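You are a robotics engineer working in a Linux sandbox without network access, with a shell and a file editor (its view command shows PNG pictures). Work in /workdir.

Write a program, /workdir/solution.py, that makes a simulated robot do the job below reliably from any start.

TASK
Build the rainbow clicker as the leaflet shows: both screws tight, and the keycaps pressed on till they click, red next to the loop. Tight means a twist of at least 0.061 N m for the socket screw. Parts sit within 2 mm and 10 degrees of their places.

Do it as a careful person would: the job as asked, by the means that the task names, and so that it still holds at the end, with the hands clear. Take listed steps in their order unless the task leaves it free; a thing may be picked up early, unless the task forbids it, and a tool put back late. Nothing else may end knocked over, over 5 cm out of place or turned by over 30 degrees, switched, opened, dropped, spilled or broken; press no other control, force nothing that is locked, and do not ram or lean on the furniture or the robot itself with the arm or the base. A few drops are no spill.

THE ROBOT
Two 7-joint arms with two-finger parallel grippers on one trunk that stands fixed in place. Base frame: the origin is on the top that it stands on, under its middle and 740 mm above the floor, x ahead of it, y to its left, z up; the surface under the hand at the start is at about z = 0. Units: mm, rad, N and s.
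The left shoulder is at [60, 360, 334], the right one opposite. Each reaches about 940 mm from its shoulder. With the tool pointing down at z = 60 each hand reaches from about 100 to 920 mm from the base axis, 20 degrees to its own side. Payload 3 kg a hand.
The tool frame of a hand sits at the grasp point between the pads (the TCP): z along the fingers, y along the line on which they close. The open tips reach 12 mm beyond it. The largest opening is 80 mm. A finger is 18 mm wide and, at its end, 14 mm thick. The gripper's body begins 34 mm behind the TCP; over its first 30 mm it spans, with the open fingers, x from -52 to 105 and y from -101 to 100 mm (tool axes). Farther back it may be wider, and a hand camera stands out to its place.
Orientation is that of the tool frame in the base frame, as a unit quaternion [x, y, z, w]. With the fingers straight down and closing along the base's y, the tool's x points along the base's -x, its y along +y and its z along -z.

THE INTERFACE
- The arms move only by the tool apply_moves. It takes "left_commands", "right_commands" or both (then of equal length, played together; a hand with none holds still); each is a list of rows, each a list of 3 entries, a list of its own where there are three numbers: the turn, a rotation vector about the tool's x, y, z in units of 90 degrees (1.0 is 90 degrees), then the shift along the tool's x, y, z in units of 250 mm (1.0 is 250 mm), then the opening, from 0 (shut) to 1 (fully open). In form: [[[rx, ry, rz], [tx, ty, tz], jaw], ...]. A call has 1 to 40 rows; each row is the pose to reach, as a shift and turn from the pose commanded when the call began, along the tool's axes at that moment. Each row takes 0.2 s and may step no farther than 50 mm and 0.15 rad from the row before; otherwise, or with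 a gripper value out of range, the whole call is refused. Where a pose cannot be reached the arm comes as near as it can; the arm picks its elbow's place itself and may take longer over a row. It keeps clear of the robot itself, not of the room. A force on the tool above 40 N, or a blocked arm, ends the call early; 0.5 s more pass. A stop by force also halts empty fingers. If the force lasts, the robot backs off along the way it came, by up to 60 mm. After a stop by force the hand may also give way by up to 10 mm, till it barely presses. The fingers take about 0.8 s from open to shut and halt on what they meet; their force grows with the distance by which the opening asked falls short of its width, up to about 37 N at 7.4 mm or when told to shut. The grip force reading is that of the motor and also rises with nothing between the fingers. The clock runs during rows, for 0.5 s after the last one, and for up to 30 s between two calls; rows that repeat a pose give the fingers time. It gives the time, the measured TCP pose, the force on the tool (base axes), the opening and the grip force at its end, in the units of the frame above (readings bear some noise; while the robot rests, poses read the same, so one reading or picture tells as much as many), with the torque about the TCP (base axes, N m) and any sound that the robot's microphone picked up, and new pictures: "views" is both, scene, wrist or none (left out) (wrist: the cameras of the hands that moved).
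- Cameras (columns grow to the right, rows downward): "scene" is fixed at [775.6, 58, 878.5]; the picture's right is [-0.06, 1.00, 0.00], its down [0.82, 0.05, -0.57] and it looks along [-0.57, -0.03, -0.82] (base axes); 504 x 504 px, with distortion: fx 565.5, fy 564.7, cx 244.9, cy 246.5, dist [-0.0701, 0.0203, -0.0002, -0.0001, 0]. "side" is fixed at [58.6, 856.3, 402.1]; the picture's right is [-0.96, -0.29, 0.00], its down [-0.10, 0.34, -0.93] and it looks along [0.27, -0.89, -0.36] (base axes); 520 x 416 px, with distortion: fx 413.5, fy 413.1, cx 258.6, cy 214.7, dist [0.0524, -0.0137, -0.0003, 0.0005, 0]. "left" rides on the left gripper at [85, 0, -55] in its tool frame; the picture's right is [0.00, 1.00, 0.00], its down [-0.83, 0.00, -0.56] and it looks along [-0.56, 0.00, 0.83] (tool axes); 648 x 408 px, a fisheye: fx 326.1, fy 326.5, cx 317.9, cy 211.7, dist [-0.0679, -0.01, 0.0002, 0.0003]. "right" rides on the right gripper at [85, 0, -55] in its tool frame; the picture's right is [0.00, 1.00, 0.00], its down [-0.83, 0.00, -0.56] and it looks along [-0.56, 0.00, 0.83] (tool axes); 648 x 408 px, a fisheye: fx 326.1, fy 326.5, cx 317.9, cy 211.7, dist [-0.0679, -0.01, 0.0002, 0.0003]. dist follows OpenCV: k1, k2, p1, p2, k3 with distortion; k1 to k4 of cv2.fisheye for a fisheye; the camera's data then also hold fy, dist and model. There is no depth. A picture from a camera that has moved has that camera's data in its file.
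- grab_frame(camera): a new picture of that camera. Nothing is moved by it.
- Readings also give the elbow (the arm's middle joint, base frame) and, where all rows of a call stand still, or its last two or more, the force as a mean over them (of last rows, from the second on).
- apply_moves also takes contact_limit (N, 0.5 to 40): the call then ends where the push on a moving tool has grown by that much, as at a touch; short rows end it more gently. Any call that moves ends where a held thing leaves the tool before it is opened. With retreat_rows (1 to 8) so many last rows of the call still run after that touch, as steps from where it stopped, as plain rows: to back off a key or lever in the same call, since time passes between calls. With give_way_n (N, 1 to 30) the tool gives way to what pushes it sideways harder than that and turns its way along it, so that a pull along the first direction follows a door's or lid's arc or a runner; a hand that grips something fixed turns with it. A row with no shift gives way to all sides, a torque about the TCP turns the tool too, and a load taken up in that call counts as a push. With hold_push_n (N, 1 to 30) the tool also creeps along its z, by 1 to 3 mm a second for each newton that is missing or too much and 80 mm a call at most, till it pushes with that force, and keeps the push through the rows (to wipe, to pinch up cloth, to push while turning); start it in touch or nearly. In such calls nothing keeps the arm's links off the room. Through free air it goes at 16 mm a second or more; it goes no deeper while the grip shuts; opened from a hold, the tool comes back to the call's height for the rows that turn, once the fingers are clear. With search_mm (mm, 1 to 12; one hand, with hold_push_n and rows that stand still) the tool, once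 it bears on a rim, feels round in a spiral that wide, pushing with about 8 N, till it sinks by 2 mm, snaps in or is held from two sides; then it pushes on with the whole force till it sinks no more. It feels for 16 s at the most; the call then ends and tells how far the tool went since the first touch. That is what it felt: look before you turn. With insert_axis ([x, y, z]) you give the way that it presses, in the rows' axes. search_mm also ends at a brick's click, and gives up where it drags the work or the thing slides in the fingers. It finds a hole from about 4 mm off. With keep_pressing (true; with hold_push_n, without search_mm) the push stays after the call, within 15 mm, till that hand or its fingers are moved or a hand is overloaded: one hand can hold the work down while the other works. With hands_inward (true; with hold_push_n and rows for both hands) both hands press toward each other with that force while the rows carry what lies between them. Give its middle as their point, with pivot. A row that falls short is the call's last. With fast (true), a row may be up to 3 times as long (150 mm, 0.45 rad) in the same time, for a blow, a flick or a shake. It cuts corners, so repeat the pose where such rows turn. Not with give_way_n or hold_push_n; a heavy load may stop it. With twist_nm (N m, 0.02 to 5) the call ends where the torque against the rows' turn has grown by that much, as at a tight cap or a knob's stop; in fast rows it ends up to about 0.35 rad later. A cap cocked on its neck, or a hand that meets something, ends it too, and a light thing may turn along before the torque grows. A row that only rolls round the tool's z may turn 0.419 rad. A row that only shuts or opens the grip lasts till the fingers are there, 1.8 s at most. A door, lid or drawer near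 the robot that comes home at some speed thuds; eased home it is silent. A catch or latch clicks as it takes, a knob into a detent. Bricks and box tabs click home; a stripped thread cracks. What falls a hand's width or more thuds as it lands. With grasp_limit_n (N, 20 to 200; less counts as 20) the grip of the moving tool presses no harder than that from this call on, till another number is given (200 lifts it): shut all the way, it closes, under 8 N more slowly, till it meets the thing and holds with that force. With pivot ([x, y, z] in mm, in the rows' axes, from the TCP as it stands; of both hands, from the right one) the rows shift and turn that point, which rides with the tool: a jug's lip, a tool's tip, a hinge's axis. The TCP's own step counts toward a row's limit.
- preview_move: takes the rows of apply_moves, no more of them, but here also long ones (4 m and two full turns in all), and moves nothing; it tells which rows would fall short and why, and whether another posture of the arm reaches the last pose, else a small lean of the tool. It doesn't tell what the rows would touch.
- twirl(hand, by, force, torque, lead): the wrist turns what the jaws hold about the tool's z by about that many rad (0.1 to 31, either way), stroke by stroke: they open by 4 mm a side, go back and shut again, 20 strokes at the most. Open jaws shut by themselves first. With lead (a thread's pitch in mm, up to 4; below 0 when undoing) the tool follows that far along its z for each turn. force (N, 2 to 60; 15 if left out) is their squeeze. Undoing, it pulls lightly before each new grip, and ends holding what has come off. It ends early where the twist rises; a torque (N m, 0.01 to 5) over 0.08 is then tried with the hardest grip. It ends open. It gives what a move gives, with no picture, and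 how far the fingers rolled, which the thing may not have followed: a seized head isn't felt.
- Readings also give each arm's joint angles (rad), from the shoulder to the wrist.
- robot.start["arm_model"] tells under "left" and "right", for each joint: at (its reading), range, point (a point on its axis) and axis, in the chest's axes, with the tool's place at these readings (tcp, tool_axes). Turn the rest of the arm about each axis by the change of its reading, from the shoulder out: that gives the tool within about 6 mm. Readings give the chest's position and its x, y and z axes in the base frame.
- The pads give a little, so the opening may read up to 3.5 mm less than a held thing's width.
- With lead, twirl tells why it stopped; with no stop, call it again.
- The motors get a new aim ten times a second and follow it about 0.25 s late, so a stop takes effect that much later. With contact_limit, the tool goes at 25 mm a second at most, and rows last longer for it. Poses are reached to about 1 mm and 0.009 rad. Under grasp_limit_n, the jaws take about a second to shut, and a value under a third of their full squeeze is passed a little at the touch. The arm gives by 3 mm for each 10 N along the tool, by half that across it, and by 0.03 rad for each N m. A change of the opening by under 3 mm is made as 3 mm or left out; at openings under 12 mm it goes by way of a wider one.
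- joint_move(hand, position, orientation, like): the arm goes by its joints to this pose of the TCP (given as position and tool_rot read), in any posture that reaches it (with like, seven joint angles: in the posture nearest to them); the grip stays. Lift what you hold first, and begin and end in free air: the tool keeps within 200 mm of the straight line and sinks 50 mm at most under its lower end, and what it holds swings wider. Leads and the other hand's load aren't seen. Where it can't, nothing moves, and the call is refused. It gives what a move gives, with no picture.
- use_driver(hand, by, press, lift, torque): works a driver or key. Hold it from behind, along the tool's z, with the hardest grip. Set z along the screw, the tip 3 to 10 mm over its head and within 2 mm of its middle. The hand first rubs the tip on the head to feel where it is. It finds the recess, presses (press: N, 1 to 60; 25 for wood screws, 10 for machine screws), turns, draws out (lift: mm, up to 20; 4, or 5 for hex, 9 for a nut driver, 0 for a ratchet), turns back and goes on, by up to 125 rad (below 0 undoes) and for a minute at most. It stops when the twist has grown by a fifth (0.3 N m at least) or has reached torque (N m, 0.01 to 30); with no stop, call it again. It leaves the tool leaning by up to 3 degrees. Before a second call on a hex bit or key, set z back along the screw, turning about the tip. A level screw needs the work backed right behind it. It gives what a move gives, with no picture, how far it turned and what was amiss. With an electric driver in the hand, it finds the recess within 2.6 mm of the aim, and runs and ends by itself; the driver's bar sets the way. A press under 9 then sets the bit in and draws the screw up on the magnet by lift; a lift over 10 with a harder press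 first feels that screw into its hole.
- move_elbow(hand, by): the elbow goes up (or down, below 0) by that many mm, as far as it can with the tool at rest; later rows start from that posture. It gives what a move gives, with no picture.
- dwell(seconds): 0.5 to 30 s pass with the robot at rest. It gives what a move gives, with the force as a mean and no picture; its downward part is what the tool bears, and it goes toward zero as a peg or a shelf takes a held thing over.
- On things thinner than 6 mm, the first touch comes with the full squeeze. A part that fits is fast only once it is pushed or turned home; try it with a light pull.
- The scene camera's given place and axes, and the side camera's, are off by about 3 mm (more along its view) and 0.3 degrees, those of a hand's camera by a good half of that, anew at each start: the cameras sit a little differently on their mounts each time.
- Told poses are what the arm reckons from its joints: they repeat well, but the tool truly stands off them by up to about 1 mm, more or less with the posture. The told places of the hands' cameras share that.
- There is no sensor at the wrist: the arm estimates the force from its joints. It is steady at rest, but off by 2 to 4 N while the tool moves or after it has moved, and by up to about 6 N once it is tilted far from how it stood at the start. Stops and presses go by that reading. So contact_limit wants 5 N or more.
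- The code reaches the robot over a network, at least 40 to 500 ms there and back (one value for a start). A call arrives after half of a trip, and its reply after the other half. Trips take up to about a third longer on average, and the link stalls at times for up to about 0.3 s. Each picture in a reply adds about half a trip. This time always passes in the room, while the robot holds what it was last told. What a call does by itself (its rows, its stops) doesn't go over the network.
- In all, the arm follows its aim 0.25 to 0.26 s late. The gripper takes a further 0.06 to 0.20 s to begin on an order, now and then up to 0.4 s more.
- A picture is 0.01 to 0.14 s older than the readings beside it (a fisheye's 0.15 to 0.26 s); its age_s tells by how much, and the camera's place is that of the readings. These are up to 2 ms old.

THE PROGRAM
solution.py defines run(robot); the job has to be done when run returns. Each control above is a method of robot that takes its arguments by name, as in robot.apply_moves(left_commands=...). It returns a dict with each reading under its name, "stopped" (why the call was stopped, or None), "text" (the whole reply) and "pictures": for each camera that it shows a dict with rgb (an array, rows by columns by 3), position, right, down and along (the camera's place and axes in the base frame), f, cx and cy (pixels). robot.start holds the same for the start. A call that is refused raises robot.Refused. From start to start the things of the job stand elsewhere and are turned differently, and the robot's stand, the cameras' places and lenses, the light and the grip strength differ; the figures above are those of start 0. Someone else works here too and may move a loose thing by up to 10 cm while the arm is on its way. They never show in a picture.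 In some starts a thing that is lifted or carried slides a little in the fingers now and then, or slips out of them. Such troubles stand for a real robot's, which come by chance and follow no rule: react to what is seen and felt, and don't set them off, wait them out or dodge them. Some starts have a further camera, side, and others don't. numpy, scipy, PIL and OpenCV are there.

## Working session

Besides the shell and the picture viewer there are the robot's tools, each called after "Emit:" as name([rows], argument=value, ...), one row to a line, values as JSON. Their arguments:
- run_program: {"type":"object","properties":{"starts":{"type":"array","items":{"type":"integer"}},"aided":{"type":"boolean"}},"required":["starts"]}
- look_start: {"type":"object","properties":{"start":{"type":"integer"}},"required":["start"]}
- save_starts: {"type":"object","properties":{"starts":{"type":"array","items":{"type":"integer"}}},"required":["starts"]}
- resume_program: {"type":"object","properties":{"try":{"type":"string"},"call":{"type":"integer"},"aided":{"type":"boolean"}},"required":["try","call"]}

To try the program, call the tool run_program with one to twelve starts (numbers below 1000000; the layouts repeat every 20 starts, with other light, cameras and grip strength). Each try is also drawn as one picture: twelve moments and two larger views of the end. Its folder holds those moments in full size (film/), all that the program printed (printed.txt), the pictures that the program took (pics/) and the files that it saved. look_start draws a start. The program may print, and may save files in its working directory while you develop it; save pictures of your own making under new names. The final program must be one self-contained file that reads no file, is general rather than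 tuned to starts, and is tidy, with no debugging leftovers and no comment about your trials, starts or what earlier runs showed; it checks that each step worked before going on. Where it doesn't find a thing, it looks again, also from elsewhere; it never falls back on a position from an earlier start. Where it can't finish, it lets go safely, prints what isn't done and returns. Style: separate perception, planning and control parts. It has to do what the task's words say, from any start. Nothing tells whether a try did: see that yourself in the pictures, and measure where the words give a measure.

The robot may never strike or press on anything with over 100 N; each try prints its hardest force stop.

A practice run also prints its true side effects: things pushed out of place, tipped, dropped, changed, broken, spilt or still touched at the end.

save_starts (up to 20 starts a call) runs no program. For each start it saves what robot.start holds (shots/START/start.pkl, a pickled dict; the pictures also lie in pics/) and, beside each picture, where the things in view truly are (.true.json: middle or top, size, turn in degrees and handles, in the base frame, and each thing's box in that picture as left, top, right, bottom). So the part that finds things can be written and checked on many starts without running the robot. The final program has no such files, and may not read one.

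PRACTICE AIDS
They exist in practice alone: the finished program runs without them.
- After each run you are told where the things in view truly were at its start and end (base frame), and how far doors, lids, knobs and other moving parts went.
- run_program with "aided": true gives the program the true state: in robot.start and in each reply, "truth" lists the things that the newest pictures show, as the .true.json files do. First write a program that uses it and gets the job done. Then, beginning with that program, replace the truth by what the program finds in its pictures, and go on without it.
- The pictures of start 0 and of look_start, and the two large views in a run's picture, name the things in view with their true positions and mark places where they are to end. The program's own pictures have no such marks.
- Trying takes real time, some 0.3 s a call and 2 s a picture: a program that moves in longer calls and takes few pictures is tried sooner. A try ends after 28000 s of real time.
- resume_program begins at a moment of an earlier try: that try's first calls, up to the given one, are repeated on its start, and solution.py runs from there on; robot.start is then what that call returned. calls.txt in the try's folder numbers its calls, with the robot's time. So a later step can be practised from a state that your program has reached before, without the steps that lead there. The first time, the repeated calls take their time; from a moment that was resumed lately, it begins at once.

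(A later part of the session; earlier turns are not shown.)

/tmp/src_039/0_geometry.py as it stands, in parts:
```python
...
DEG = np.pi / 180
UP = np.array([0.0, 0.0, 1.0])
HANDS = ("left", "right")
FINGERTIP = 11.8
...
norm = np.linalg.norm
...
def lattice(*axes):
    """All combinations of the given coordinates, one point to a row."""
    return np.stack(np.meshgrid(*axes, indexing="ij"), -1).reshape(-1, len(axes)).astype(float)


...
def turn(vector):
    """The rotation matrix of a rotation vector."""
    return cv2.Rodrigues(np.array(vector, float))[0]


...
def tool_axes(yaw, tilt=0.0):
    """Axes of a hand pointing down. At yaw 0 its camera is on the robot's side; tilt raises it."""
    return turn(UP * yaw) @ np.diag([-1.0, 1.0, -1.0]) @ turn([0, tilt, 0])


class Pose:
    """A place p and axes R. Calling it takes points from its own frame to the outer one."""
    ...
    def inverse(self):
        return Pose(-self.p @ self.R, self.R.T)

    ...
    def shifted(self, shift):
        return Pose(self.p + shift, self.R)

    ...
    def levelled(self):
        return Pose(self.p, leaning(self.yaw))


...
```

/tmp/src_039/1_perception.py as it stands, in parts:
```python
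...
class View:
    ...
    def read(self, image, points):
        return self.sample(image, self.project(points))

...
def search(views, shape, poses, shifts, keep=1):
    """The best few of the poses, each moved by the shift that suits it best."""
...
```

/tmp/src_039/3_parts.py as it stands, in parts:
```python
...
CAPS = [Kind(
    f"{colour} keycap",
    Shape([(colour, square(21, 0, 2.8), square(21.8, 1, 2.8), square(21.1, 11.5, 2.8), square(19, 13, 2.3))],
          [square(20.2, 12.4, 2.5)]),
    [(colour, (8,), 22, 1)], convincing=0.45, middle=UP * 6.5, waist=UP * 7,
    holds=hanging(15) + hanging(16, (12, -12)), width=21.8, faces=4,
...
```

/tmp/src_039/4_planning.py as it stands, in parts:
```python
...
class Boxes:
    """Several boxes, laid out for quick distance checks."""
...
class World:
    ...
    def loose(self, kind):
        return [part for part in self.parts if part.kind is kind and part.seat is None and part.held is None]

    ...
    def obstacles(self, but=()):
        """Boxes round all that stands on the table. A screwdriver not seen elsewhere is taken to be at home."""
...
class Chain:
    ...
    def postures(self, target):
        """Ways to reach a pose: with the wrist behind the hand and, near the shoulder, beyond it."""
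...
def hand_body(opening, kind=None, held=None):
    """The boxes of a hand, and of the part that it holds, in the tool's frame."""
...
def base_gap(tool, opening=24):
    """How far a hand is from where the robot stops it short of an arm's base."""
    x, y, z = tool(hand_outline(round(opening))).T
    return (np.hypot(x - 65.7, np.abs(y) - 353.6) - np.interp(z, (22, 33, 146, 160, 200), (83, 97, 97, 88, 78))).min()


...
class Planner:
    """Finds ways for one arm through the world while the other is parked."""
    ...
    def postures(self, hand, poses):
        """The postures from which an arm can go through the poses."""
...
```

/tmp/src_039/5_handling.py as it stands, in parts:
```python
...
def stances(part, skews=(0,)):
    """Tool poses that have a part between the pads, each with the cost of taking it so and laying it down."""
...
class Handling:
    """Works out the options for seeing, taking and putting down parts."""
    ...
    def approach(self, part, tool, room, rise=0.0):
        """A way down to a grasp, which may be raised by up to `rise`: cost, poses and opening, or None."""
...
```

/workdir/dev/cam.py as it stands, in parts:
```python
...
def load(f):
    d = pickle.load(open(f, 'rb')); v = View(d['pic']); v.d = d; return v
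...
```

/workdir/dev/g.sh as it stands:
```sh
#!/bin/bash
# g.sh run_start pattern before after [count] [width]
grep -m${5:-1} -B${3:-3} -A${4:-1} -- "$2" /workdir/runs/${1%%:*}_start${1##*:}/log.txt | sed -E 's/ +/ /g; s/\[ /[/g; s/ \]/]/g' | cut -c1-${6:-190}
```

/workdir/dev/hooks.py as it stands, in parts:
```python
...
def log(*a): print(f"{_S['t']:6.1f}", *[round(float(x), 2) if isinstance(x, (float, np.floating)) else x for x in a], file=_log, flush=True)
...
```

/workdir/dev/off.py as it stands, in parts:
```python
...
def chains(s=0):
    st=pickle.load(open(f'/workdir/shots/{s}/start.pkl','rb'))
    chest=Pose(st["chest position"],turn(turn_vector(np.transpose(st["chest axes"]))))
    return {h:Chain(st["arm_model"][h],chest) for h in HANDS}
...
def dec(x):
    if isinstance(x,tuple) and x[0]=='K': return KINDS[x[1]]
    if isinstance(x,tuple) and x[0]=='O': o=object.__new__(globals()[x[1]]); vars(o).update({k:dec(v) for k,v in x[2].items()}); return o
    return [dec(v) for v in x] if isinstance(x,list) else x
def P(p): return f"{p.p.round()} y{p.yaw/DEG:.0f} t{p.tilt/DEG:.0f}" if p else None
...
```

```bash
cd /workdir && cat > dev/census.py <<'EOF'
import glob,json,pickle,numpy as np,os,re
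def census(update=False):
    C=pickle.load(open('/workdir/dev/census.pkl','rb'))
    if not update: return C
    starts={int(os.path.basename(d)) for d in glob.glob('/workdir/shots/*')}|{int(d.split('start')[-1]) for d in glob.glob('/workdir/runs/*_start*')}
    for s in sorted(starts-set(C)):
        T=[]
        def add(ts):
            for t in ts or []:
                if 'centre' in t and not any(u['name']==t['name'] and np.linalg.norm(np.subtract(u['centre'],t['centre']))<12 for u in T): T.append(t)
        for f in glob.glob(f'/workdir/shots/{s}/pics/*.true.json'):
            x=json.load(open(f)); add(x if isinstance(x,list) else x.get('things'))
        for d in glob.glob(f'/workdir/runs/*_start{s}'):
            for f in sorted(glob.glob(d+'/v0*.pkl'))[:8]:
                try: add(pickle.load(open(f,'rb')).get('truth'))
                except Exception as e: pass
        if T: C[s]=T
    pickle.dump(C,open('/workdir/dev/census.pkl','wb'));return C
if __name__=='__main__':
    for s,T in sorted(census(True).items(),key=lambda e:(e[0]%20,e[0])):
        o=[]
        for t in T:
            x,y,z=t['centre'];r=np.hypot(x-65.7,abs(y)-353.6)
            if r<125 and t['name'] in('key switch','keycap','socket screw'): o.append(f"{t['name'].split()[-1][:3]}({x:.0f},{y:.0f})r{r:.0f}t{t.get('tilt'):.0f}")
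        c=[t for t in T if t['name']=='top plate']
        print(s,c and [round(v) for v in c[0]['centre'][:2]+[c[0]['yaw']]],' '.join(o))
EOF
python dev/census.py
```

```text
0 [362, 36, -85] 
40 [362, 36, -85] 
60 [362, 36, -85] 
1 [338, -17, -93] key(155,-286)r112t0
21 [338, -17, -93] key(155,-286)r112t0
41 [338, -17, -93] key(155,-286)r112t0
61 [338, -17, -93] key(155,-286)r112t0
2 [342, -128, -85] 
22 [342, -128, -85] 
62 [342, -128, -85] 
3 [374, -89, -84] 
43 [374, -89, -84] 
63 [374, -89, -84] 
4 [350, -62, -96] 
64 [350, -61, -96] 
5 [362, 41, -97] 
65 [362, 41, -97] 
6 [287, -25, -97] key(141,-257)r122t0
26 [287, -25, -97] key(141,-257)r122t0
46 [287, -25, -97] key(141,-257)r122t0
66 [287, -25, -97] key(141,-257)r122t0
7 [339, 28, -94] 
27 [339, 28, -94] 
67 [339, 28, -94] 
8 [360, 49, -93] 
48 [360, 48, -93] 
68 [360, 49, -93] 
9 [343, 21, -91] swi(148,272)r116t0
69 [343, 21, -91] swi(148,272)r116t0
10 [336, 38, -86] swi(169,309)r113t0
30 [336, 38, -86] swi(169,309)r113t0
50 [336, 38, -86] swi(169,309)r113t0
70 [336, 38, -86] swi(169,309)r113t0
11 [352, 6, -84] 
71 [352, 6, -84] 
12 [300, 151, -88] swi(182,366)r117t0 swi(150,413)r103t0
32 [300, 151, -88] swi(182,366)r117t0 swi(150,413)r103t0
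52 [302, 101, -88] swi(183,316)r123t0 swi(152,363)r87t0
72 [300, 151, -88] swi(182,366)r117t0 swi(150,413)r103t0
13 [334, -187, -89] 
33 [332, -37, -89] swi(102,262)r99t0
53 [332, -37, -89] swi(102,262)r99t0
73 [334, -187, -89] 
14 [329, 32, -87] 
34 [329, 32, -87] 
54 [329, 32, -87] 
74 [329, 32, -87] 
15 [352, 1, -91] 
55 [352, 1, -91] 
75 [352, 1, -91] 
16 [346, 48, -89] swi(169,320)r109t123
36 [347, -52, -89] 
76 [347, -52, -89] 
17 [341, 43, -87] swi(184,317)r124t0
37 [341, 43, -87] swi(184,317)r124t0
77 [341, 43, -87] swi(184,317)r124t0
18 [290, -109, -83] key(180,-358)r114t0 key(153,-288)r109t34
38 [334, -53, -83] swi(135,275)r105t0
58 [334, -53, -83] swi(135,275)r105t0
78 [290, -109, -83] key(180,-358)r114t0 key(153,-288)r109t34
19 [326, 12, -95] 
39 [326, 12, -95] 
59 [326, 12, -95] 
79 [326, 12, -95] 
```

```bash
cd /workdir && grep -n "def finger_boxes" -A14 src/*.py | cut -d- -f3- ; grep -n "def tool_axes" -A5 src/*.py | cut -d- -f3-;  grep -n "def palm_box" -A3 src/*.py | cut -d- -f3-; sed -n 1,95p src/3_parts.py
cat > /tmp/r1.py <<'EOF'
exec(open('/workdir/dev/off.py').read())
# least radius that a fingertip reaches, 2 mm over the floor
for floor in(-8,0,8):
  res=[]
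  for op in (0,30,55,80):
    body=hand_body(op); pts=np.vstack([p+ (lattice(*[(-1,1)]*3)*h)@R.T for p,R,h in zip(body.p,body.R,body.half)])
    for yaw,tilt,roll in lattice(np.arange(0,91,5),np.arange(-35,66,5),np.arange(-25,26,5)):
        R=turn(UP*(np.pi+yaw*DEG))@turn([roll*DEG,0,0])@tool_axes(0,tilt*DEG)
        tips=lattice([-9,9],[-op/2-14,-op/2,op/2,op/2+14],[11.8])@R.T
        z=floor+1-(pts@R.T)[:,2].min()
        for t in tips:
            if z+t[2]>floor+10: continue
            lo,hi=70,220
            for _ in range(9):
                m=(lo+hi)/2
                if base_gap(Pose([65.7+m-t[0],353.6-t[1],z],R),op)>2: hi=m
                else: lo=m
            res.append((round(hi),op,int(yaw),int(tilt),int(roll),round(z+t[2]-floor)))
  res.sort();print(floor,[[r for r in res if r[1]==op][:3] for op in (0,30,55,80)])
EOF
python /tmp/r1.py
```

```text
src/0_geometry.py:148:def finger_boxes(tool, opening):
    boxes = []
    for side in (-1, 1):
        inner = side * opening / 2
        boxes += [Box(tool, (-9, inner, -8), (9, inner + side * 14, FINGERTIP)),
                  Box(tool, (-10, inner + side * 5, -19), (10, inner + side * 21, -2)),
                  Box(tool, (-10.5, inner + side * 5, -33), (10.5, inner + side * 27, -13))]
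    return boxes


def palm_box(tool):
    return Box(tool, (-19, -101, -62), (19, 101, -32), 1)


src/0_geometry.py:76:def tool_axes(yaw, tilt=0.0):
    """Axes of a hand pointing down. At yaw 0 its camera is on the robot's side; tilt raises it."""
    return turn(UP * yaw) @ np.diag([-1.0, 1.0, -1.0]) @ turn([0, tilt, 0])


class Pose:
src/0_geometry.py:158:def palm_box(tool):
    return Box(tool, (-19, -101, -62), (19, 101, -32), 1)


# ======================================================================================
# Perception: the loose parts
# ======================================================================================

@dataclass(eq=False)
class Kind:
    """What all parts of one sort share."""
    name: str
    shape: Shape
    cues: list  # what it is spotted by: a paint, the heights where that may lie, its size and its weight
    convincing: float  # the agreement with pictures from which it counts as found
    middle: np.ndarray
    waist: np.ndarray  # where it is gripped to be laid down elsewhere
    holds: list  # the poses in the hand in which it can be built in or used, the best first
    width: float  # across those holds
    faces: int  # how often it looks the same round its axis; 0 if it is round
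    rests: tuple  # the tilts at which it lies on a level top: the one to take it from, then each a regrasp farther
    leans: tuple = ()  # groups of tilts at which it may lean on something

    @cached_property
    def corners(self):
        return np.vstack([corners for _, corners in self.shape.solids])

    def boxes(self, pose, margin=0.0):
        return [Box(pose, corners.min(0), corners.max(0), margin) for _, corners in self.shape.solids]

    def posed(self, place, axes):
        return Pose(place - axes @ self.middle, axes)

    def standing(self, pose, floor):
        """The pose moved up or down till the part touches a floor."""
        return pose.shifted(UP * (floor - pose(self.corners)[:, 2].min()))


def hanging(depth, tilts=(0,)):
    """The poses, in a hand at some tilts, of an upright part whose origin is that far below the grasp point."""
    return [Pose(UP * depth, tool_axes(0, tilt * DEG)).inverse for tilt in tilts]


SWITCH_BODY = [("black", square(11.6, 0), square(14, 1.2), square(14, 5))]
SWITCH_TOP = [("black", square(15.8, 5), square(15.8, 5.8)),
              ("grey", square(13.9, 5.8), square(13.9, 10.5), square(12, 11.6))]
SWITCH_STEM = [("stem", square(6.5, 11.6), square(6.5, 15.4)), ("stem", ring(2, 15.4, 8), ring(2, 18.6, 8))]
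SWITCH = Kind(
    "switch", Shape(SWITCH_BODY + SWITCH_TOP + SWITCH_STEM, pitch=1.2),
    [("stem", (4, 9, 14), 7, 0.7), ("black", (4, 10), 15, 0.7)],
    convincing=0.3, middle=UP * 9.3, waist=UP * 8, holds=hanging(19.4) + hanging(20.6, (12, -12)),
    width=13.9, faces=4, rests=(0, 100, 123), leans=((18, 36), (56, 114)))
SCREW = Kind(
    "screw", Shape([("steel", ring(2.3, 0), ring(2.3, 12)), ("steel", ring(4.05, 12), ring(4.05, 16.8))], pitch=1.0),
    [("steel", (4,), 12, 1)], convincing=0.25, middle=UP * 10, waist=UP * 14.4,
    holds=[Pose([4.0, 0, 10.1]) @ hold for hold in hanging(14.4, [50])], width=8.1, faces=0,
    rests=(80, 180), leans=((0, 20, 35, 50), (65, 80, 95), (110, 125, 140)))
CAPS = [Kind(
    f"{colour} keycap",
    Shape([(colour, square(21, 0, 2.8), square(21.8, 1, 2.8), square(21.1, 11.5, 2.8), square(19, 13, 2.3))],
          [square(20.2, 12.4, 2.5)]),
    [(colour, (8,), 22, 1)], convincing=0.45, middle=UP * 6.5, waist=UP * 7,
    holds=hanging(15) + hanging(16, (12, -12)), width=21.8, faces=4,
    rests=(0, 92, 180), leans=((15, 28), (42, 60))) for colour in CAP_COLOURS]
TOP_PLATE = Kind(
    "top plate", PLATE, [("teal", (6, 15), 38, 1)], convincing=0.3, middle=UP * -3, waist=UP * -3, holds=hanging(6.5),
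    width=38, faces=2, rests=(0,), leans=((0, 10),))
DRIVER = Kind(
    "screwdriver",
    Shape([("plain", ring(1.9, 0), ring(2.2, 43.7)), ("plain", ring(8.2, 104.6), ring(8.2, 105.3)),
           ("handle", hexagon(8.3, 43.7), hexagon(13.6, 53.7), hexagon(13.6, 99.3), hexagon(10.1, 104.6))]),
    [("handle", (12,), 24, 1)], convincing=0.3, middle=UP * 75, waist=UP * 85, holds=hanging(85, (0, -20, -38)),
    width=24, faces=6, rests=(0, 90))
# How many small parts of each kind lie about, the easiest to tell first.
STOCK = {**dict.fromkeys(CAPS, 1), SWITCH: len(POCKETS), SCREW: len(SCREW_HOLES)}


@dataclass(eq=False)
class Part:
    """A part on the table, in a hand or built in."""
    kind: Kind
    pose: Pose
    backing: float = 0.0  # how many views show something like it there
    measured: bool = False
    flat: bool = False
    held: Pose = None  # its pose in the hand
    seat: Pose = None  # its pose in the case
    clicked: bool = False
    chances: int = 0  # how often it may still be tried in the hold that it is in

    @property
    def place(self):
        return self.pose(self.kind.middle)

    @property
    def ready(self):
        """Whether it lies so that it can be taken in the hold in which it is built in."""
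        return self.kind is TOP_PLATE or (self.flat and abs(self.pose.tilt - self.kind.rests[0] * DEG) < 0.1)

-8 [[(106, 0, 0, -30, 0, 10), (106, 0, 0, -30, 0, 10), (107, 0, 0, -30, -15, 10)], [(99, 30, 35, -30, 0, 10), (100, 30, 30, -30, 0, 10), (102, 30, 25, -30, 0, 10)], [(93, 55, 30, -30, 0, 10), (94, 55, 25, -30, 0, 10), (96, 55, 20, -30, 0, 10)], [(88, 80, 20, -30, 0, 10), (89, 80, 25, -30, 0, 10), (90, 80, 25, -30, 5, 10)]]
0 [[(106, 0, 0, -30, 0, 10), (106, 0, 0, -30, 0, 10), (107, 0, 0, -30, -15, 10)], [(99, 30, 35, -30, 0, 10), (100, 30, 30, -30, 0, 10), (102, 30, 25, -30, 0, 10)], [(94, 55, 25, -30, 0, 10), (94, 55, 30, -30, 0, 10), (96, 55, 20, -30, 0, 10)], [(91, 80, 15, -30, 0, 10), (91, 80, 20, -30, 0, 10), (91, 80, 25, -30, 5, 10)]]
8 [[(106, 0, 0, -30, 0, 10), (106, 0, 0, -30, 0, 10), (107, 0, 0, -30, -15, 10)], [(99, 30, 35, -30, 0, 10), (100, 30, 30, -30, 0, 10), (102, 30, 25, -30, 0, 10)], [(94, 55, 25, -30, 0, 10), (95, 55, 30, -30, 0, 10), (96, 55, 20, -30, 0, 10)], [(91, 80, 15, -30, 0, 10), (92, 80, 20, -30, 0, 10), (92, 80, 20, -30, 5, 10)]]
```

```bash
cd /workdir && dev/g.sh 039:53 "STEP 6" 0 24 1 150 | grep -E "take|grip|SETB|fit"; cat > /tmp/r2.py <<'EOF'
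exec(open('/workdir/dev/off.py').read())
from collections import Counter
d=pickle.load(open('/workdir/runs/039_start40/s15.pkl','rb'));w=dec(d['world']);H=Handling(Planner(chains(0),w))
part=w.loose(CAPS[1])[0];print(P(part.pose),w.table)
room,size=Boxes(w.floors+w.obstacles([part])),part.kind.width
shifts=lattice((5.5+size/4)*np.array([0,-0.4,0.4,-0.7,0.7,-1,1]),[0,-14,14,-24,24],[0])
C=Counter();t=time.time()
for cost,tool0 in stances(part,np.arange(-45,46,15)*DEG):
  for sh in shifts:
    tool=tool0.shifted(tool0.levelled().R@sh)
    if base_gap(tool)<=0: C['base']+=1;continue
    way=H.approach(part,tool,room,rise=9)
    if not way: C['approach']+=1;print('  ap',P(tool),sh,round(base_gap(tool)));continue
    e,poses,op=way
    ov=np.abs(poses[1].inverse(part.place)-UP*(FINGERTIP-9))[[0,2]].max()-5.5
    ok=[h for h in HANDS if next(H.planner.postures(h,poses),None) is not None]
    print(P(poses[1]),sh,round(ov),round(op),ok)
print(C,time.time()-t)
EOF
python /tmp/r2.py | tail -40
```

```text
 371.5 take see the switch left c19 [143.37 190.35 55.87] y120.0 t120.0 [1.1 0.3 -0. 2.6 0.1 1.2 -0.] cpu0.4
 374.8 take see the switch left c25 [184.74 325. 55.87] y180.0 t120.0 [0.7 0.3 -0.5 2.8 0.3 1.1 -0.1] cpu0.1
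 375.5 fit switch [46, 47] [102.51 261.97 -7.83] y23.3 t0.0 s0.50 True TRUE [-0.5 0. -0.5] y23.0 t0
 375.5 SETBACK found no way to take the switch v47
 380.2 take get at the switch left c297 [88.15 241.41 14.7] y128.3 t123.0 [1.2 0.3 -0.1 2.8 0.2 1.1 -0.] cpu0.1
 389.4 grip 0.0 [-0.8 0.5 1.3] 34.3
 389.4 SETBACK missed the switch v48
 394.3 take see the switch left c19 [143.88 190.31 56.17] y120.0 t120.0 [1.2 0.3 -0.1 2.6 0.1 1.2 -0.] cpu0.2
 397.4 take see the switch left c25 [185.24 324.97 56.17] y180.0 t120.0 [0.7 0.3 -0.5 2.8 0.3 1.1 -0.2] cpu0.1
 398.1 fit switch [49, 50] [76.36 252.51 -7.83] y10.0 t0.0 s0.57 True TRUE [-0.4 0.5 -0.5] y11.0 t0
 398.1 SETBACK found no way to take the switch v50
 404.3 take get at the switch left c277 [66.73 240.02 14.7] y115.0 t123.0 [1.4 0.3 -0.1 2.8 0.2 1.1 -0.] cpu0.1
 410.0 grip 12.7 [-0.9 0.3 2.] 43.9
 418.8 take lay the switch down left c31 [387.87 -18.69 25.57] y60.0 t136.0 [1.2 0.6 -0.2 2.1 -0.6 1. -0.6] cpu3.0
 427.0 take see the switch left c2 [441.17 6.82 59.6] y150.0 t165.0 [0.9 0.5 -0.2 2.1 0.2 0.8 0.1] cpu0.1
 430.0 take see the switch left c3 [399.61 1.95 66.65] y-120.0 t180.0 [1.3 0.4 -0.4 2.4 0.4 0.4 1.6] cpu0.1
 430.8 fit switch [52, 53] [390.33 -13.69 0.17] y62.3 t0.0 s0.69 True TRUE [-0.3 0.7 -0.5] y-28.0 t0
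 432.7 take take the switch left c0 [390.33 -13.69 19.57] y-117.7 t180.0 [1.3 0.5 -0.4 2.4 0.5 0.4 1.6] cpu0.0
 437.8 grip 12.7 [-0.2 1.1 2.7] 43.8
 448.6 take bring the switch to its place left c-7 [243.2 -101.91 30.5] y-89.9 t179.6 [0.4 0.5 0.7 2.3 -0.8 0.5 -3.] cpu0.1
  ap [ 138. -267.    5.] y-125 t123 [-10.95   0.     0.  ] 5
  ap [ 127. -259.    5.] y-125 t123 [-10.95 -14.     0.  ] 5
  ap [ 149. -276.    5.] y-125 t123 [-10.95  14.     0.  ] 5
  ap [ 118. -254.    5.] y-125 t123 [-10.95 -24.     0.  ] 5
  ap [ 158. -281.    5.] y-125 t123 [-10.95  24.     0.  ] 7
  ap [ 157. -275.    5.] y-110 t128 [-10.95  24.     0.  ] 0
  ap [ 155. -280.    5.] y-110 t123 [-4.38 24.    0.  ] 4
  ap [ 147. -274.    5.] y-110 t123 [-7.66 14.    0.  ] 3
  ap [ 156. -277.    5.] y-110 t123 [-7.66 24.    0.  ] 7
  ap [ 135. -266.    5.] y-110 t123 [-10.95   0.     0.  ] 2
  ap [ 148. -271.    5.] y-110 t123 [-10.95  14.     0.  ] 6
  ap [ 157. -274.    5.] y-110 t123 [-10.95  24.     0.  ] 10
  ap [ 154. -271.    5.] y-95 t128 [-7.66 24.    0.  ] 2
  ap [ 155. -268.    5.] y-95 t128 [-10.95  24.     0.  ] 4
  ap [ 154. -278.    5.] y-95 t123 [ 0. 24.  0.] 3
  ap [ 144. -273.    5.] y-95 t123 [-4.38 14.    0.  ] 0
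  ap [ 154. -274.    5.] y-95 t123 [-4.38 24.    0.  ] 7
  ap [ 153. -282.    5.] y-95 t123 [ 4.38 24.    0.  ] 0
  ap [ 145. -269.    5.] y-95 t123 [-7.66 14.    0.  ] 3
  ap [ 154. -270.    5.] y-95 t123 [-7.66 24.    0.  ] 9
  ap [ 145. -266.    5.] y-95 t123 [-10.95  14.     0.  ] 6
  ap [ 155. -267.    5.] y-95 t123 [-10.95  24.     0.  ] 12
  ap [ 154. -271.    5.] y-95 t128 [-7.66 24.    0.  ] 2
  ap [ 155. -268.    5.] y-95 t128 [-10.95  24.     0.  ] 4
  ap [ 154. -278.    5.] y-95 t123 [ 0. 24.  0.] 3
  ap [ 144. -273.    5.] y-95 t123 [-4.38 14.    0.  ] 0
  ap [ 154. -274.    5.] y-95 t123 [-4.38 24.    0.  ] 7
  ap [ 153. -282.    5.] y-95 t123 [ 4.38 24.    0.  ] 0
  ap [ 145. -269.    5.] y-95 t123 [-7.66 14.    0.  ] 3
  ap [ 154. -270.    5.] y-95 t123 [-7.66 24.    0.  ] 9
  ap [ 145. -266.    5.] y-95 t123 [-10.95  14.     0.  ] 6
  ap [ 155. -267.    5.] y-95 t123 [-10.95  24.     0.  ] 12
  ap [ 151. -262.    5.] y-80 t128 [-10.95  24.     0.  ] 2
  ap [ 141. -266.    5.] y-80 t123 [-7.66 14.    0.  ] 3
  ap [ 151. -264.    5.] y-80 t123 [-7.66 24.    0.  ] 3
  ap [ 141. -263.    5.] y-80 t123 [-10.95  14.     0.  ] 5
  ap [ 151. -261.    5.] y-80 t123 [-10.95  24.     0.  ] 6
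  ap [ 145. -267.    5.] y175 t123 [-10.95 -14.     0.  ] 0
  ap [ 146. -257.    5.] y175 t123 [-10.95 -24.     0.  ] 0
Counter({'base': 8743, 'approach': 77}) 0.4511451721191406
```

```bash
cd /workdir && cat > /tmp/r3.py <<'EOF'
exec(open('/workdir/dev/off.py').read())
ax=np.array([65.7,353.6,0])
for half,floor,tilts in((9,-1,(-29,-33)),(12,-8,(-29,))):
 for r in (84,87,90,94,98,104):
  res=[];c=ax+[r,0,floor]
  for yaw,tilt,way,lead in lattice(np.arange(-70,71,5),tilts,(1,-1),(9,6,3,0,-3)):
    R=tool_axes(yaw*DEG+np.pi,tilt*DEG);L=tool_axes(yaw*DEG+np.pi,0)
    line=R[:,1]*way
    corner=c-line*(half+3)-L[:,0]*lead+UP*(1+18*np.sin(-tilt*DEG))
    t=Pose(corner-R@np.array([-9,47+7*way,11.8]),R)
    n=0
    while n<=60 and base_gap(t.shifted(line*n),80)>2: n+=5
    n-=5
    gain=norm((c+line*max(0,n-3)-ax)[:2])-r
    if n>0 and gain>3: res.append((int(lead),round(gain),int(yaw),int(tilt),int(way),n))
  print(half,r,sorted(res,reverse=True)[:4])
EOF
python /tmp/r3.py
```

```text
9 84 []
9 87 []
9 90 []
9 94 []
9 98 [(0, 38, -30, -33, -1, 60), (-3, 41, -35, -33, -1, 60), (-3, 38, -30, -33, -1, 60), (-3, 35, -25, -33, -1, 60)]
9 104 [(6, 37, -30, -33, -1, 60), (6, 34, -25, -33, -1, 60), (3, 37, -30, -33, -1, 60), (3, 34, -25, -33, -1, 60)]
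12 84 []
12 87 []
12 90 []
12 94 []
12 98 []
12 104 [(0, 40, -35, -29, -1, 60), (0, 37, -30, -29, -1, 60), (-3, 43, -40, -29, -1, 60), (-3, 40, -35, -29, -1, 60)]
```

```bash
cd /workdir && cat > /tmp/r4.py <<'EOF'
import glob,re
rows=[]
for d in sorted(glob.glob('runs/03[079]_*')):
    L=open(d+'/log.txt').read().split('\n')
    for i,l in enumerate(L):
        m=re.search(r'take get at the (.*) (left|right) c(\d+) +\[ *([-\d.]+) +([-\d.]+).* t(\d+)',l)
        if m and int(m[3])>165:
            out=[]
            for k in L[i+1:i+30]:
                if 'SETBACK' in k and 'no way to take' not in k: out.append(k.split('SETBACK')[1][:22])
                if ' grip ' in k and not out: out.append('w'+k.split()[2])
                if ' fit ' in k: out.append(re.search(r' t([\d.]+)',k)[0]);break
            x,y=float(m[4]),float(m[5]);rows.append((int(m[3]),d[5:8]+':'+d.split('start')[1],m[1][-6:],m[2][0],f'r{((x-65.7)**2+(abs(y)-353.6)**2)**.5:.0f}',180-int(m[6]),*out))
for r in sorted(rows): print(*r)
EOF
python /tmp/r4.py
```

```text
166 037:33 screw r r273 15 w0.0  missed the screw v89  t80.0
166 037:33 switch r r296 48 w14.0  t0.0
167 030:7 switch l r441 29 w14.9  t0.0
169 030:8 switch l r423 29 w14.4  t0.0
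171 030:15 screw l r455 15 w16.4  t80.0
172 039:55 screw l r453 0 w16.5  t80.0
173 030:12 switch l r126 48 w14.2  t0.0
173 039:53 switch r r297 48 w14.3  t0.0
174 030:15 keycap l r299 0 w21.4  found no way to lay t  t0.0
176 030:1 driver r r395 0 w25.5
178 037:39 switch r r326 29 w14.9  t0.0
180 030:12 screw r r270 44  the right arm was sto  found no way to park   the right arm cannot   found no way to park   the right arm cannot   found no way to park   the right arm cannot   found no way to park   the right arm cannot   found no way to park   the right arm cannot 
180 037:39 driver r r231 0 w25.7
182 030:10 switch l r403 0 w15.0  t100.0
182 037:21 switch l r405 0 w14.9  t80.0
182 037:27 switch l r389 0 w14.8  t100.0
182 037:32 screw r r260 16  the screw is no longe  t80.0
185 030:1 switch r r351 15 w15.0  t100.0
185 030:18 keycap r r122 52 w20.7  t0.0
185 030:7 switch l r416 15 w14.9  t100.0
185 030:7 switch r r391 15 w14.9  t100.0
185 037:27 switch r r383 15 w14.8  t100.0
185 037:27 switch r r383 15 w14.8  t100.0
185 037:32 switch l r204 15 w15.0  t100.0
186 030:1 keycap r r126 48 w21.0  the right arm fell sh  t0.0
187 037:21 switch l r406 0 w14.9  t123.0
187 037:21 switch l r407 0 w14.9  cannot get the switch  t123.0
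187 037:21 switch l r407 0 w14.9  t123.0
187 037:21 switch l r407 0 w14.9  t123.0
187 037:21 switch l r407 0 w14.9  t123.0
187 037:21 switch l r407 0 w14.9  t123.0
187 037:21 switch l r407 0 w14.9  t123.0
187 037:21 switch l r407 0 w14.9  t123.0
187 037:21 switch l r407 0 w14.9  t123.0
187 037:21 switch l r407 0 w14.9  t123.0
187 037:21 switch l r408 0 w14.9  cannot get the switch  t123.0
187 037:27 switch l r421 0 w15.1  t100.0
187 037:36 switch r r469 0 w14.9  t100.0
188 037:21 switch l r407 0 w14.9  t123.0
188 037:21 switch l r408 0 w14.9  cannot get the switch  t123.0
188 037:21 switch l r408 0 w14.9  cannot get the switch  t123.0
188 037:21 switch l r408 0 w14.9  t100.0
188 037:21 switch l r408 0 w14.9  t123.0
188 037:21 switch l r408 0 w14.9  t123.0
188 037:21 switch l r408 0 w14.9  t123.0
188 037:21 switch l r408 0 w14.9  t123.0
188 037:21 switch l r408 0 w14.9  t123.0
188 037:21 switch l r408 0 w14.9  t123.0
188 037:21 switch l r409 0 w14.9  t123.0
191 030:10 switch l r387 44 w15.8  t0.0
191 030:7 switch l r175 15 w14.9
191 037:27 switch r r175 15 w14.8  t123.0
191 037:33 screw r r272 19 w0.0  missed the screw v84  t47.9
191 037:36 switch r r469 15 w14.9  t123.0
192 030:7 switch l r420 15 w14.9  t100.0
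194 030:7 switch r r388 15 w14.9  cannot get the switch  t123.0
194 030:7 switch r r388 15 w14.9  t123.0
194 030:7 switch r r389 15 w14.9  t100.0
194 030:7 switch r r389 15 w14.9  t123.0
194 030:7 switch r r389 15 w14.9  t123.0
194 030:7 switch r r389 15 w14.9  t123.0
194 037:27 switch r r379 15 w14.8  t100.0
194 037:27 switch r r380 15 w14.8  t100.0
194 037:27 switch r r381 15 w14.8  t123.0
194 037:36 switch r r170 15 w14.9  t123.0
195 030:18 driver l r145 48 w25.8  the left arm was stop  t0.0
196 030:1 driver l r466 44 w26.0  the screwdriver does 
196 030:1 switch l r231 30 w14.8  the left arm was stop  t121.8
198 037:21 switch l r232 30 w14.9  t123.0
200 037:37 switch l r137 44 w12.7  t0.0
201 030:4 driver r r378 0 w25.5  found no way to reach  found no way to lay t  found no way to reach  found no way to lay t  found no way to reach  found no way to lay t  found no way to reach  found no way to lay t  found no way to reach  t90.0
201 030:8 switch l r456 15 w14.8  t100.0
210 030:18 keycap l r120 29 w0.0  missed the green keyc  t0.0
210 037:22 keycap r r135 48 w20.7  t0.0
211 037:33 screw r r264 15  the right arm was sto
212 030:7 switch l r507 30 w14.6  t100.0
212 030:7 switch r r488 15 w14.9  t123.0
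213 037:27 switch l r508 30 w14.4  t123.0
213 039:41 keycap r r132 44 w21.4  t0.0
216 039:50 switch l r132 44 w14.6  t0.0
218 037:32 screw r r260 19 w0.0  missed the screw v90  t144.2
220 030:1 switch l r291 19 w14.5  t0.0
224 037:33 screw r r269 15  the screw is no longe  t71.5
226 037:32 screw l r262 15  the screw is no longe  t80.0
231 037:32 screw r r263 19  the screw is no longe  t69.7
233 037:38 switch l r112 57  the left arm fell sho
233 039:58 switch l r113 57 w12.5  t0.0
237 030:10 switch l r113 57 w0.0  missed the switch v80  t0.0
237 030:10 switch l r130 48 w14.3  the left arm was stop  t100.0
237 039:41 switch l r231 0 w14.8  t100.0
254 037:21 keycap r r134 44 w21.1  t0.0
257 037:33 screw r r264 15 w0.0  missed the screw v94  t92.4
266 037:32 switch l r113 57 w13.7  the left arm was stop  t111.8
267 037:27 switch r r482 15 w14.8  t123.0
276 037:30 switch r r119 29  the right arm fell sh
276 037:30 switch r r119 29  the right arm fell sh
276 037:30 switch r r119 29  the right arm fell sh  the right arm fell sh
277 037:30 switch l r129 48 w14.3  t51.2
277 037:38 switch l r113 57 w12.9  t0.0
277 039:53 switch l r114 57 w12.7  t0.0
295 039:53 keycap r r245 15 w0.0  missed the red keycap  t0.0
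297 039:53 switch l r114 57 w0.0  missed the switch v48  t0.0
342 039:50 switch r r145 15 w15.2  t100.0
```

```bash
cd /workdir && cat dev/rs.py dev/ed.py; sed -n 1,75p src/0_geometry.py | grep -E "^def |^[A-Z_, ]+ =" ; grep -n "def refit" -A14 src/*.py | cut -d- -f3-
```

```text
# usage: rs.py try step [end]  -> builds solution.py for resuming, prints the call number
import sys,pickle,os
d='/workdir/runs/'+sys.argv[1];raw=open(f'{d}/s{sys.argv[2]}.pkl','rb').read();t=pickle.loads(raw)['t']
open('/tmp/resume.py','w').write(f'RESUME=({raw!r},{sys.argv[3] if len(sys.argv)>3 else None})\n')
os.system('/workdir/build.sh dev/hooks.py /tmp/resume.py '+' '.join(sys.argv[4:]))
L=[l.split() for l in open(d+'/calls.txt') if l[0].isdigit()]
print(t,[l for l in L if abs(float(l[1])-t)<.3])
import glob
def rep(old,new,count=1):
    hits=[f for f in glob.glob('/workdir/src/*.py') if old in open(f).read()]
    assert len(hits)==1,(len(hits),old[:80])
    s=open(hits[0]).read();assert count==0 or s.count(old)==count,(s.count(old),old[:80]);open(hits[0],'w').write(s.replace(old,new))
def span(start,end,new):
    """replace from start up to (not including) end"""
    hits=[f for f in glob.glob('/workdir/src/*.py') if start in open(f).read()]
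    assert len(hits)==1,(len(hits),start)
    s=open(hits[0]).read();assert s.count(start)==1,start;a=s.index(start);b=s.index(end,a+len(start)) if end else len(s);open(hits[0],'w').write(s[:a]+new+s[b:])
DEG = np.pi / 180
UP = np.array([0.0, 0.0, 1.0])
HANDS = ("left", "right")
FINGERTIP = 11.8
CAMERA_PLACE = np.array([85.0, 0.0, -55.0])
def unit(vector):
def cross(a, b):
def wrap(angle, period=2 * np.pi):
def ramp(value, zero, one):
def lattice(*axes):
def strides(start, end, longest):
def turn(vector):
def turn_vector(matrix):
def swing(start, end):
def leaning(heading, tilt=0.0, spin=0.0):
src/3_parts.py:178:def refit(views, kind, pose):
    """The pose of a part that should be about where it is expected, and how well the views bear it out."""
    if kind is TOP_PLATE:
        pose = align(views, PLATE, sweep(views, PLATE, pose), LEVEL)
        return pose, edge_share(views, PLATE, pose) - 0.2
    if kind is DRIVER and pose.tilt < 0.2:
        upright = Pose(pose(UP * 18), leaning(pose.yaw))
        leans = lattice(*[np.linspace(-0.06, 0.06, 7)] * 2, [-0.3, 0, 0.3])
        pose, = search(views, kind.shape, [upright @ Pose(R=turn(lean)) @ Pose(-UP * 18) for lean in leans], NO_SHIFT)
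    pose = align(views, kind.shape, pose, LEVEL)
    return pose, agreement(views, kind.shape, pose)[0]


def along_sight(pose, eye, height):
    """A pose moved along the line of sight through its origin till that is at a height."""
```

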